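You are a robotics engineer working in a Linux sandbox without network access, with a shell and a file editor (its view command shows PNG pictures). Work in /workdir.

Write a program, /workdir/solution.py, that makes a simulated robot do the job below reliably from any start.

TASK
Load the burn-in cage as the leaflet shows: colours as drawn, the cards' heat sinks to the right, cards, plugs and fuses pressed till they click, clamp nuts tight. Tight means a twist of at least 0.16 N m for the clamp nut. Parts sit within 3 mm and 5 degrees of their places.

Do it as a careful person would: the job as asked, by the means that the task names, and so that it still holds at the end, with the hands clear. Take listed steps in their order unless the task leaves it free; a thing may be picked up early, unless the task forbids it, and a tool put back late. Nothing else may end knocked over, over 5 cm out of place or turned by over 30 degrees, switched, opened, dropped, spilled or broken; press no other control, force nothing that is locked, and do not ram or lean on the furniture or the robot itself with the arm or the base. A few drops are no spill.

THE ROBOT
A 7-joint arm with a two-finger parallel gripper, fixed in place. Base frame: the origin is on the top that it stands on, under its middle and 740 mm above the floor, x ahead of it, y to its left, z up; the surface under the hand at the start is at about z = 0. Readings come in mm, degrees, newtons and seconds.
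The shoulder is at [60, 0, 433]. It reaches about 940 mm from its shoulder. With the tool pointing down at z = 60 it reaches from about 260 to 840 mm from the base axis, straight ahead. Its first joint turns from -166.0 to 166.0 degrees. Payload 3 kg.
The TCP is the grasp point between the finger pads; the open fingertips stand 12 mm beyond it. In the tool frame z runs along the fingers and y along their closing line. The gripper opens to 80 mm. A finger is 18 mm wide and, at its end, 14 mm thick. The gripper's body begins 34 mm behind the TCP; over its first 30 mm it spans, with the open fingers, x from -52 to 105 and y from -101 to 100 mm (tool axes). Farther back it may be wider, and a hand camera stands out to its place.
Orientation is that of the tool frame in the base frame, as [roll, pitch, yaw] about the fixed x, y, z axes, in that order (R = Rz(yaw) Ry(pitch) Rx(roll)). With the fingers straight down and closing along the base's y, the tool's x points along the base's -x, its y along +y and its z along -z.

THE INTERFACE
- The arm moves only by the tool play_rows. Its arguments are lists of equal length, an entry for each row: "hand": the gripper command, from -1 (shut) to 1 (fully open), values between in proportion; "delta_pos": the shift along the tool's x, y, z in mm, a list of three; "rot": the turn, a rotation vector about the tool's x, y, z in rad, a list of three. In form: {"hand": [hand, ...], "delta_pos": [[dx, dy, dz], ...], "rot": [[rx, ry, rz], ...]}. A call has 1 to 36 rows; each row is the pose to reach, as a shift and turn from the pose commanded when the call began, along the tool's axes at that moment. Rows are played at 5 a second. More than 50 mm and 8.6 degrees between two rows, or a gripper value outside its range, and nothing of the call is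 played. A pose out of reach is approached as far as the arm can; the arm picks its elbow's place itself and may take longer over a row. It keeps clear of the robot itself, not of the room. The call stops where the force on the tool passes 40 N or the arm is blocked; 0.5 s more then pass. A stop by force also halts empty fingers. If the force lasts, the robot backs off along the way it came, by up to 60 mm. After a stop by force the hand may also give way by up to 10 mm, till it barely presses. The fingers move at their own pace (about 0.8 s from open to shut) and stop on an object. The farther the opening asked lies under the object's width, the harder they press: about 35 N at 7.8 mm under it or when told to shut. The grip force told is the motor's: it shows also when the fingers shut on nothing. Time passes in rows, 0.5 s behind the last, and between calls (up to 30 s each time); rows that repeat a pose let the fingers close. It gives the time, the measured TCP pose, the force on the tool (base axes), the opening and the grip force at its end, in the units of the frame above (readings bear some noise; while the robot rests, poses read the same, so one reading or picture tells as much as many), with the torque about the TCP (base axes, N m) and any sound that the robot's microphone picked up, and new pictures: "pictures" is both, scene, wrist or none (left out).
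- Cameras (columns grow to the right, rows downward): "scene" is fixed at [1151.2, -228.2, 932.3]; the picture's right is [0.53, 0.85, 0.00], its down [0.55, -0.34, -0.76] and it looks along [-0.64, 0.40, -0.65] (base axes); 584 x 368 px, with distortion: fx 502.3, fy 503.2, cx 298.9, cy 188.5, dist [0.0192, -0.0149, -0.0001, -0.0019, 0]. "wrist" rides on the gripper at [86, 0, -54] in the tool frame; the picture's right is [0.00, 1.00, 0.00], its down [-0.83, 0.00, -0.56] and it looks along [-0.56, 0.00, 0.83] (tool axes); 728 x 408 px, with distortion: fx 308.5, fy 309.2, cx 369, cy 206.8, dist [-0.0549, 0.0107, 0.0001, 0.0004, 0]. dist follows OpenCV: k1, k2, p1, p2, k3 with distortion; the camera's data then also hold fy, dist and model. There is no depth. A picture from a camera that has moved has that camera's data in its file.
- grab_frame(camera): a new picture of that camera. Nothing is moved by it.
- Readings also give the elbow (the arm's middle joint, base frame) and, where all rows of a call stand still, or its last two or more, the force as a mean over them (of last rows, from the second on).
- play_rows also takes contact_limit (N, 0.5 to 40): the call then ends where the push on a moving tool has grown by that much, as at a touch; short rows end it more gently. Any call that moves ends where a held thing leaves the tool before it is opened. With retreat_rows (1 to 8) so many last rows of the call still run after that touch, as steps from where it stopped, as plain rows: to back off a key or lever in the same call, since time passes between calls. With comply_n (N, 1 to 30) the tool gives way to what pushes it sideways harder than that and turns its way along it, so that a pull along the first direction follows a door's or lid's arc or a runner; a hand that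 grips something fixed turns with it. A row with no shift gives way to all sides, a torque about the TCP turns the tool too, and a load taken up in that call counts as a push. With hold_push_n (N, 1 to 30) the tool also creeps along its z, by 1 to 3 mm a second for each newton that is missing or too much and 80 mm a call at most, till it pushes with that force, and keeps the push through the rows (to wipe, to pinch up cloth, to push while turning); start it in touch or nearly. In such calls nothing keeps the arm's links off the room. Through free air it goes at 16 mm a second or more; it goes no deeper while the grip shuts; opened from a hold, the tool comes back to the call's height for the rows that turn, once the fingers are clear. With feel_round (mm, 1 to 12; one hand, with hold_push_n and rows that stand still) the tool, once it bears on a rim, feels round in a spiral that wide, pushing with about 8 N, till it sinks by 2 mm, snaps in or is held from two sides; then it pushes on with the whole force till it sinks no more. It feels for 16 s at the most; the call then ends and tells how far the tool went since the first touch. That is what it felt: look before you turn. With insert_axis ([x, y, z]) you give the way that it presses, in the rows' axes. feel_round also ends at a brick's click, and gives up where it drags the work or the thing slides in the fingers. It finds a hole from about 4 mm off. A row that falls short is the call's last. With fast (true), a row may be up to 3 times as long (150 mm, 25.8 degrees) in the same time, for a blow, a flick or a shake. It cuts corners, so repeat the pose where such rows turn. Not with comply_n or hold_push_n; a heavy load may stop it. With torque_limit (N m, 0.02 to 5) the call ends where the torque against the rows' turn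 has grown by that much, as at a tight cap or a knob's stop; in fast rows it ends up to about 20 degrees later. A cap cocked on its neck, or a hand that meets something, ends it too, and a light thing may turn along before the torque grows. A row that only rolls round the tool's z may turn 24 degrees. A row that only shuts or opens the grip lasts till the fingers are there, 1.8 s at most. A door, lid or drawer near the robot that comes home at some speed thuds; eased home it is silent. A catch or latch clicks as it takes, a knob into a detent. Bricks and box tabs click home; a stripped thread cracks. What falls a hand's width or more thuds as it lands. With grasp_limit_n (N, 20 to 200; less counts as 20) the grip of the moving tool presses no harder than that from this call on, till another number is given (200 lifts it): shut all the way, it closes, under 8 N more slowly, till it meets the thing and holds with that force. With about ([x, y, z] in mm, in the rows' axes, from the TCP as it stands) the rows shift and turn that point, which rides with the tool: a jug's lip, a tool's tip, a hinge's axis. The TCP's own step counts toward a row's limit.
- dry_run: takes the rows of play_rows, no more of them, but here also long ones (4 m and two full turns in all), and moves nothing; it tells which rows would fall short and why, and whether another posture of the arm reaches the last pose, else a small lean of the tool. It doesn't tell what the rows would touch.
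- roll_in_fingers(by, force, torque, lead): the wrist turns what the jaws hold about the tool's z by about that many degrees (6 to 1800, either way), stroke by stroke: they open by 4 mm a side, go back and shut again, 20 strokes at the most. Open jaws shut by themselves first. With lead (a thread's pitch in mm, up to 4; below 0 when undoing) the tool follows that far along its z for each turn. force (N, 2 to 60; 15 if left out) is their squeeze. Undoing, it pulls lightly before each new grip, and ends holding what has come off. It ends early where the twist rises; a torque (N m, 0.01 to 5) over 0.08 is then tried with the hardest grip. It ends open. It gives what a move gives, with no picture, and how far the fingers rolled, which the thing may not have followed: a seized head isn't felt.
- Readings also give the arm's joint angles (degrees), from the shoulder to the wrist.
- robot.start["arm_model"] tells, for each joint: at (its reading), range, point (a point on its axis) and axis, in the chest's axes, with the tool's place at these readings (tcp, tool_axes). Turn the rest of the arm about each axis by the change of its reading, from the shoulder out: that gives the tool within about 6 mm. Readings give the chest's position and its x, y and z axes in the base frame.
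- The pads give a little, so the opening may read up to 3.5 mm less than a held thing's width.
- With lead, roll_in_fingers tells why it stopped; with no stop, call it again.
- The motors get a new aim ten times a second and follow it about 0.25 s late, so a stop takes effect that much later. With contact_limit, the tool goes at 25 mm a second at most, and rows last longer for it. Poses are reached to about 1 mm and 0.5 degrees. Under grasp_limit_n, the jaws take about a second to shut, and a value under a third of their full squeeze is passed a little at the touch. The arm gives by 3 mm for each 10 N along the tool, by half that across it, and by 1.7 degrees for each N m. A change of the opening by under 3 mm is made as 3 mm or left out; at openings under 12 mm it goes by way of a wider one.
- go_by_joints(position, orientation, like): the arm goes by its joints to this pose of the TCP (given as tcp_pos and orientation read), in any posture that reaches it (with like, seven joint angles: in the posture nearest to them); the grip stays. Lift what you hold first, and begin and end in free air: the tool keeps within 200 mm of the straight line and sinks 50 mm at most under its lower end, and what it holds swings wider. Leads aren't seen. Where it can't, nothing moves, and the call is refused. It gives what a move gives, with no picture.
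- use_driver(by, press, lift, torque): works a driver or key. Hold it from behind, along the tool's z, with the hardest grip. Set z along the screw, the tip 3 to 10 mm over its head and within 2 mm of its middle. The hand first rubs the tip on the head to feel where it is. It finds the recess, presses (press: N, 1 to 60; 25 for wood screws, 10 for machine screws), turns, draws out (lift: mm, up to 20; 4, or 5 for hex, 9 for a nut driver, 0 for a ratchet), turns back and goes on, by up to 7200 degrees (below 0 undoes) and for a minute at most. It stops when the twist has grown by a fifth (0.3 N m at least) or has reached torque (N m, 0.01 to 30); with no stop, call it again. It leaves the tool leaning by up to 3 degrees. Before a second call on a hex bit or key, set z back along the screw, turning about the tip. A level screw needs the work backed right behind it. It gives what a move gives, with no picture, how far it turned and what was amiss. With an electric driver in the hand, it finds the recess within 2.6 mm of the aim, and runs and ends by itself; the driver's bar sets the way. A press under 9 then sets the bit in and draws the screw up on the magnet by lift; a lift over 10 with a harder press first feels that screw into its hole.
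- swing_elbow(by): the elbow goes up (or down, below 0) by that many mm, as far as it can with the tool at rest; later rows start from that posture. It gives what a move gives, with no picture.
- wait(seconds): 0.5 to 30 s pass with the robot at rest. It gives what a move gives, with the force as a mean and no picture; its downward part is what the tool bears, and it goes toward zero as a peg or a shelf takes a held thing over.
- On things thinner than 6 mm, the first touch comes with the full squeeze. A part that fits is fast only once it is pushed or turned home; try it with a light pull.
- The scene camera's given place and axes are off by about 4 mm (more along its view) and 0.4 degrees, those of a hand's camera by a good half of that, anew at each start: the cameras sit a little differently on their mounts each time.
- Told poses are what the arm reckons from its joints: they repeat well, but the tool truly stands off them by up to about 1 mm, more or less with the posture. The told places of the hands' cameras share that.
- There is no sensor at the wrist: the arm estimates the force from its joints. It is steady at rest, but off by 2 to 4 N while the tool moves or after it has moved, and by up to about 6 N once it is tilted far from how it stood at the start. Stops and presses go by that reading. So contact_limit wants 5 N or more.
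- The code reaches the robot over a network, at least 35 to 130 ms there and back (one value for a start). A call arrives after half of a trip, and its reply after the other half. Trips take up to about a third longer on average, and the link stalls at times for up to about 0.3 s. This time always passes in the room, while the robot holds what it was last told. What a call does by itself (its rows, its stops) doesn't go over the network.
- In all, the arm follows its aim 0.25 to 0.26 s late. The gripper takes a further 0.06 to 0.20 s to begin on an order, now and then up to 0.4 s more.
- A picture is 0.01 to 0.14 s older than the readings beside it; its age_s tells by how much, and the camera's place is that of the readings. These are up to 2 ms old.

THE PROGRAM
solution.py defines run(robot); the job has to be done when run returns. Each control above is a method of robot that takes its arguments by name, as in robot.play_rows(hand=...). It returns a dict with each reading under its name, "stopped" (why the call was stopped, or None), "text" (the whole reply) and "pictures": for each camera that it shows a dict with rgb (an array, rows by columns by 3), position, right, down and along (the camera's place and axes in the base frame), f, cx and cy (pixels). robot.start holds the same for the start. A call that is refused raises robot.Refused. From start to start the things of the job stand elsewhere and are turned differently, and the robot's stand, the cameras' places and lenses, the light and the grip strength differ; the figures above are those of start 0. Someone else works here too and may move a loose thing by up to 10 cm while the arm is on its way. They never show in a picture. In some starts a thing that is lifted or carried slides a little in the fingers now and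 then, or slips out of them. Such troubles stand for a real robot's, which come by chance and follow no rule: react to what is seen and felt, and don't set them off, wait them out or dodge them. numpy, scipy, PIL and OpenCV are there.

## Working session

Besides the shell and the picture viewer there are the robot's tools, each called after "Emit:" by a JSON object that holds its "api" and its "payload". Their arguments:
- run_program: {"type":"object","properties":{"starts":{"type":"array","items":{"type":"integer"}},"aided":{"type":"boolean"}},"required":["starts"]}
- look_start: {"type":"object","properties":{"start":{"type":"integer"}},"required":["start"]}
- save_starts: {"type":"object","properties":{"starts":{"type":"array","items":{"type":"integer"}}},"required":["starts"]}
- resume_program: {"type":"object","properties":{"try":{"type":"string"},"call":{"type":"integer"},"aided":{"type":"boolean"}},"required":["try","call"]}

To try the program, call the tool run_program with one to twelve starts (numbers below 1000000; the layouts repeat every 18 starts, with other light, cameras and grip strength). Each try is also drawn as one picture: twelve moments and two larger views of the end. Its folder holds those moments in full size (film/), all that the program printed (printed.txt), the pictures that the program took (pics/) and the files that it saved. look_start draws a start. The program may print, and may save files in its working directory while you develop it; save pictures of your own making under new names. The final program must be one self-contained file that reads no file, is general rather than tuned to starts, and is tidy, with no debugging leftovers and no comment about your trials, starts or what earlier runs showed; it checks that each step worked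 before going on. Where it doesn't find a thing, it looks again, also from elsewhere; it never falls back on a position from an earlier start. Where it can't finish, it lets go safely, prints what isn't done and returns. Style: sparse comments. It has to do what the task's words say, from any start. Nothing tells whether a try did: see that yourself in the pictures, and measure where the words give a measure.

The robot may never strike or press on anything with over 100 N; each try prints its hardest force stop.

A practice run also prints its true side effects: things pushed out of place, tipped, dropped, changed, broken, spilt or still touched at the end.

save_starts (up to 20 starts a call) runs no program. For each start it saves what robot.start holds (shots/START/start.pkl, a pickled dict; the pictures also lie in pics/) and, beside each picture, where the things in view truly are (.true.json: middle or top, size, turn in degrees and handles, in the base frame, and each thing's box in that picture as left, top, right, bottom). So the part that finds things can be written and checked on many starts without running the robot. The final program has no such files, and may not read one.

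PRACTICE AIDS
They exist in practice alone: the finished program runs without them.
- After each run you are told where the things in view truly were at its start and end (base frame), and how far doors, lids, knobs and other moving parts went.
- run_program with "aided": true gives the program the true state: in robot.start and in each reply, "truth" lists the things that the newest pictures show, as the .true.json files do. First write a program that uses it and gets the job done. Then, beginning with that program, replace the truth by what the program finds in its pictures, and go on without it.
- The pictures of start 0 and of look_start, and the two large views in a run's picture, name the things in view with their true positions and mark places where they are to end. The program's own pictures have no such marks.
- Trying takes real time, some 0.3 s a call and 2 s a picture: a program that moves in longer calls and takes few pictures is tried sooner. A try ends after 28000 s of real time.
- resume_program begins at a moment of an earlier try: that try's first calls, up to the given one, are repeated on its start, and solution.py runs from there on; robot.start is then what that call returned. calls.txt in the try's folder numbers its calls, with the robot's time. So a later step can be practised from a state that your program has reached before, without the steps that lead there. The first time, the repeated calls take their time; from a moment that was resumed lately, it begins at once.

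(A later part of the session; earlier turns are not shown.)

View /tmp/ends.png

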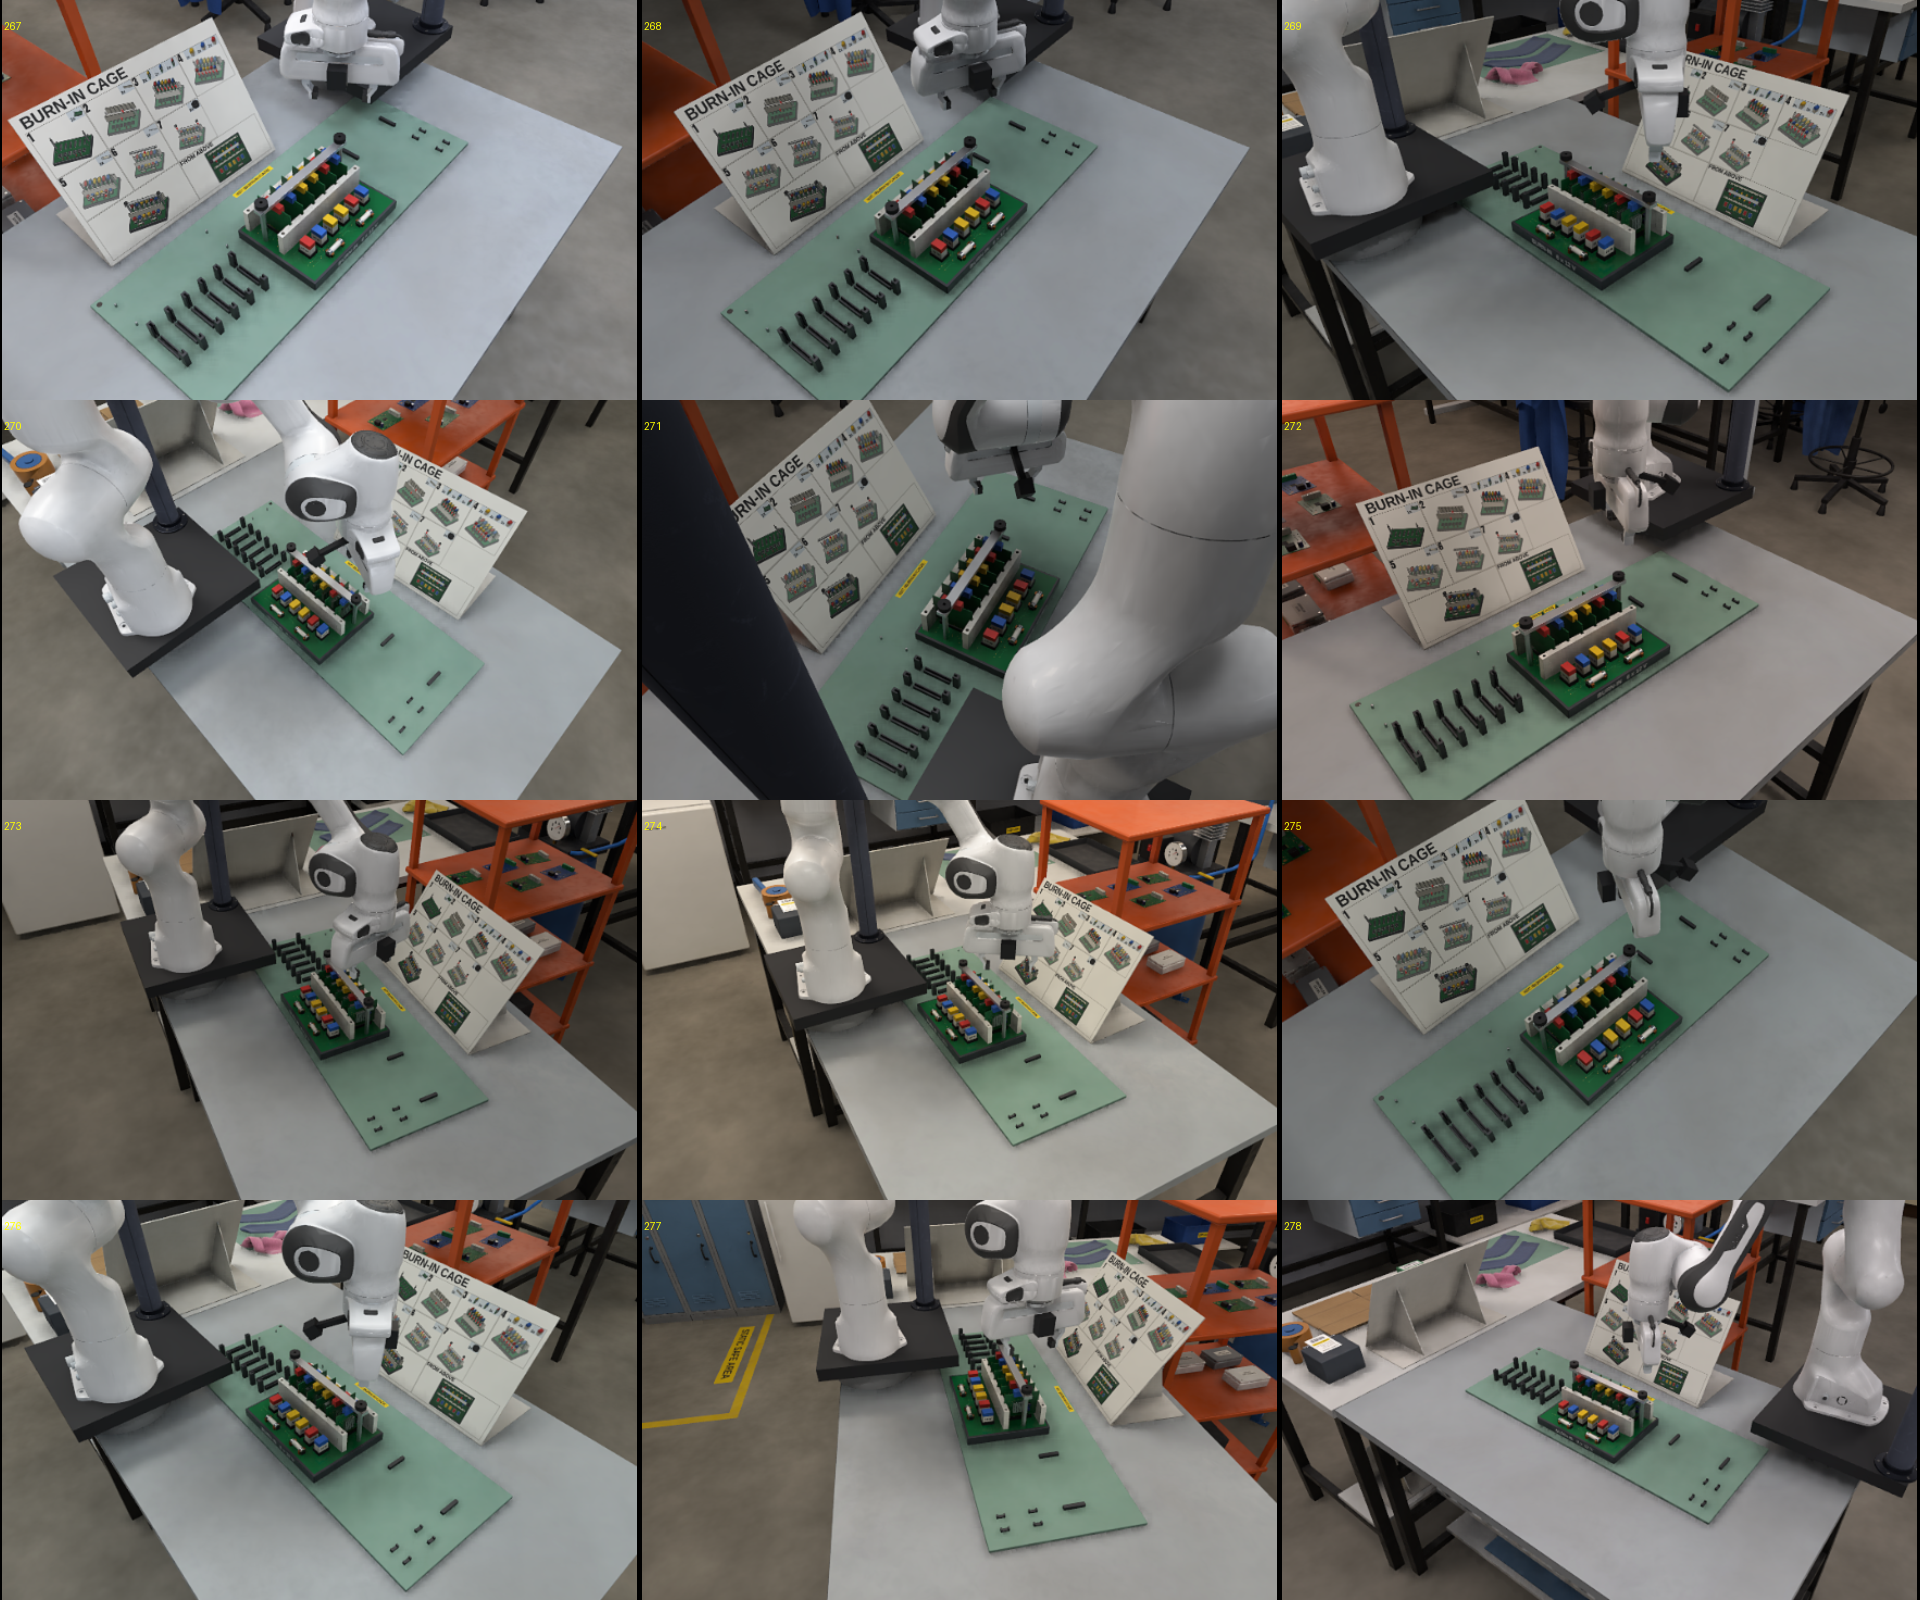

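```bash
cd /workdir && md5sum solution.py runs/030_start267/solution.py runs/031_start278/solution.py; grep -n "NUT_TORQUE =" solution.py; grep -n "grab_frame\|take_stock" solution.py; sed -n '/def take_stock/,/^    def /p' solution.py; for r in runs/029_start* runs/030_start* runs/031_start*; do echo "$r scene pics: $(ls $r/pics | grep -c 'scene.png') grab: $(grep grab_frame $r/calls.txt | awk '{printf "%s ", $2}') troubles: $(grep -c '^ *!' $r/printed.txt)"; done
```

```text
a12e2b07788f9559ae82ad63277dc6ef  solution.py
a12e2b07788f9559ae82ad63277dc6ef  runs/030_start267/solution.py
a12e2b07788f9559ae82ad63277dc6ef  runs/031_start278/solution.py
1100:        picture = arm.robot.grab_frame(camera="scene")["pictures"]["scene"]
1843:        self.take_stock(views)
1875:    def take_stock(self, views=None):
2191:                    self.take_stock()
2240:        self.take_stock()
    def take_stock(self, views=None):
        """Finds all loose parts anew, and looks from more places if one of them does not show."""
        arm, views = self.arm, views or self.sweep(ROUND, square=3)
        arm.parts = [part for part in arm.parts if part.seated] + [self.lodged] * bool(self.lodged)
        for places in ([], WIDER_ROUND):
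            if self.missing():
                views = views + self.sweep(places, leans=(-15, -30, 0))
                found = find_parts(self.missing(), views, WINDOW, arm.parts, arm.fixtures["leaflet"])
                arm.parts += found
                for kind in self.missing():
                    arm.parts += self.find_fallen_card(kind, views) if kind.name == "card" else []
                for part in found:
                    if part.kind.marks:
                        orient(part, views, arm.parts)
        arm.fixtures["clutter"] = find_clutter(views, arm.parts)

    def find_fallen_card(self, kind, views):
runs/029_start258 scene pics: 2 grab: 0.1  troubles: 2
runs/029_start259 scene pics: 4 grab: 0.1 4.3 10.1  troubles: 0
runs/029_start260 scene pics: 2 grab: 0.1  troubles: 2
runs/029_start261 scene pics: 2 grab: 0.1  troubles: 2
runs/029_start262 scene pics: 2 grab: 0.1  troubles: 0
runs/029_start263 scene pics: 2 grab: 0.1  troubles: 1
runs/029_start264 scene pics: 4 grab: 0.1 4.4 10.1  troubles: 0
runs/029_start265 scene pics: 2 grab: 0.1  troubles: 0
runs/029_start266 scene pics: 2 grab: 0.1  troubles: 1
runs/030_start267 scene pics: 2 grab: 0.1  troubles: 0
runs/030_start268 scene pics: 2 grab: 0.1  troubles: 0
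runs/030_start269 scene pics: 2 grab: 0.1  troubles: 0
runs/030_start270 scene pics: 2 grab: 0.1  troubles: 0
runs/030_start271 scene pics: 2 grab: 0.0  troubles: 0
runs/030_start272 scene pics: 2 grab: 0.0  troubles: 0
runs/030_start273 scene pics: 2 grab: 0.0  troubles: 0
runs/030_start274 scene pics: 2 grab: 0.1  troubles: 0
runs/030_start275 scene pics: 2 grab: 0.1  troubles: 0
runs/031_start276 scene pics: 2 grab: 0.0  troubles: 0
runs/031_start277 scene pics: 2 grab: 0.1  troubles: 0
runs/031_start278 scene pics: 2 grab: 0.1  troubles: 0
```

```bash
cd /workdir && grep -n "NUT_TORQUE" solution.py
```

```text
1803:NUT_TORQUE, NUT_PITCH = 0.28, 0.8
2135:            why = arm.call("roll_in_fingers", by=1800, force=20, torque=NUT_TORQUE, lead=NUT_PITCH)
```

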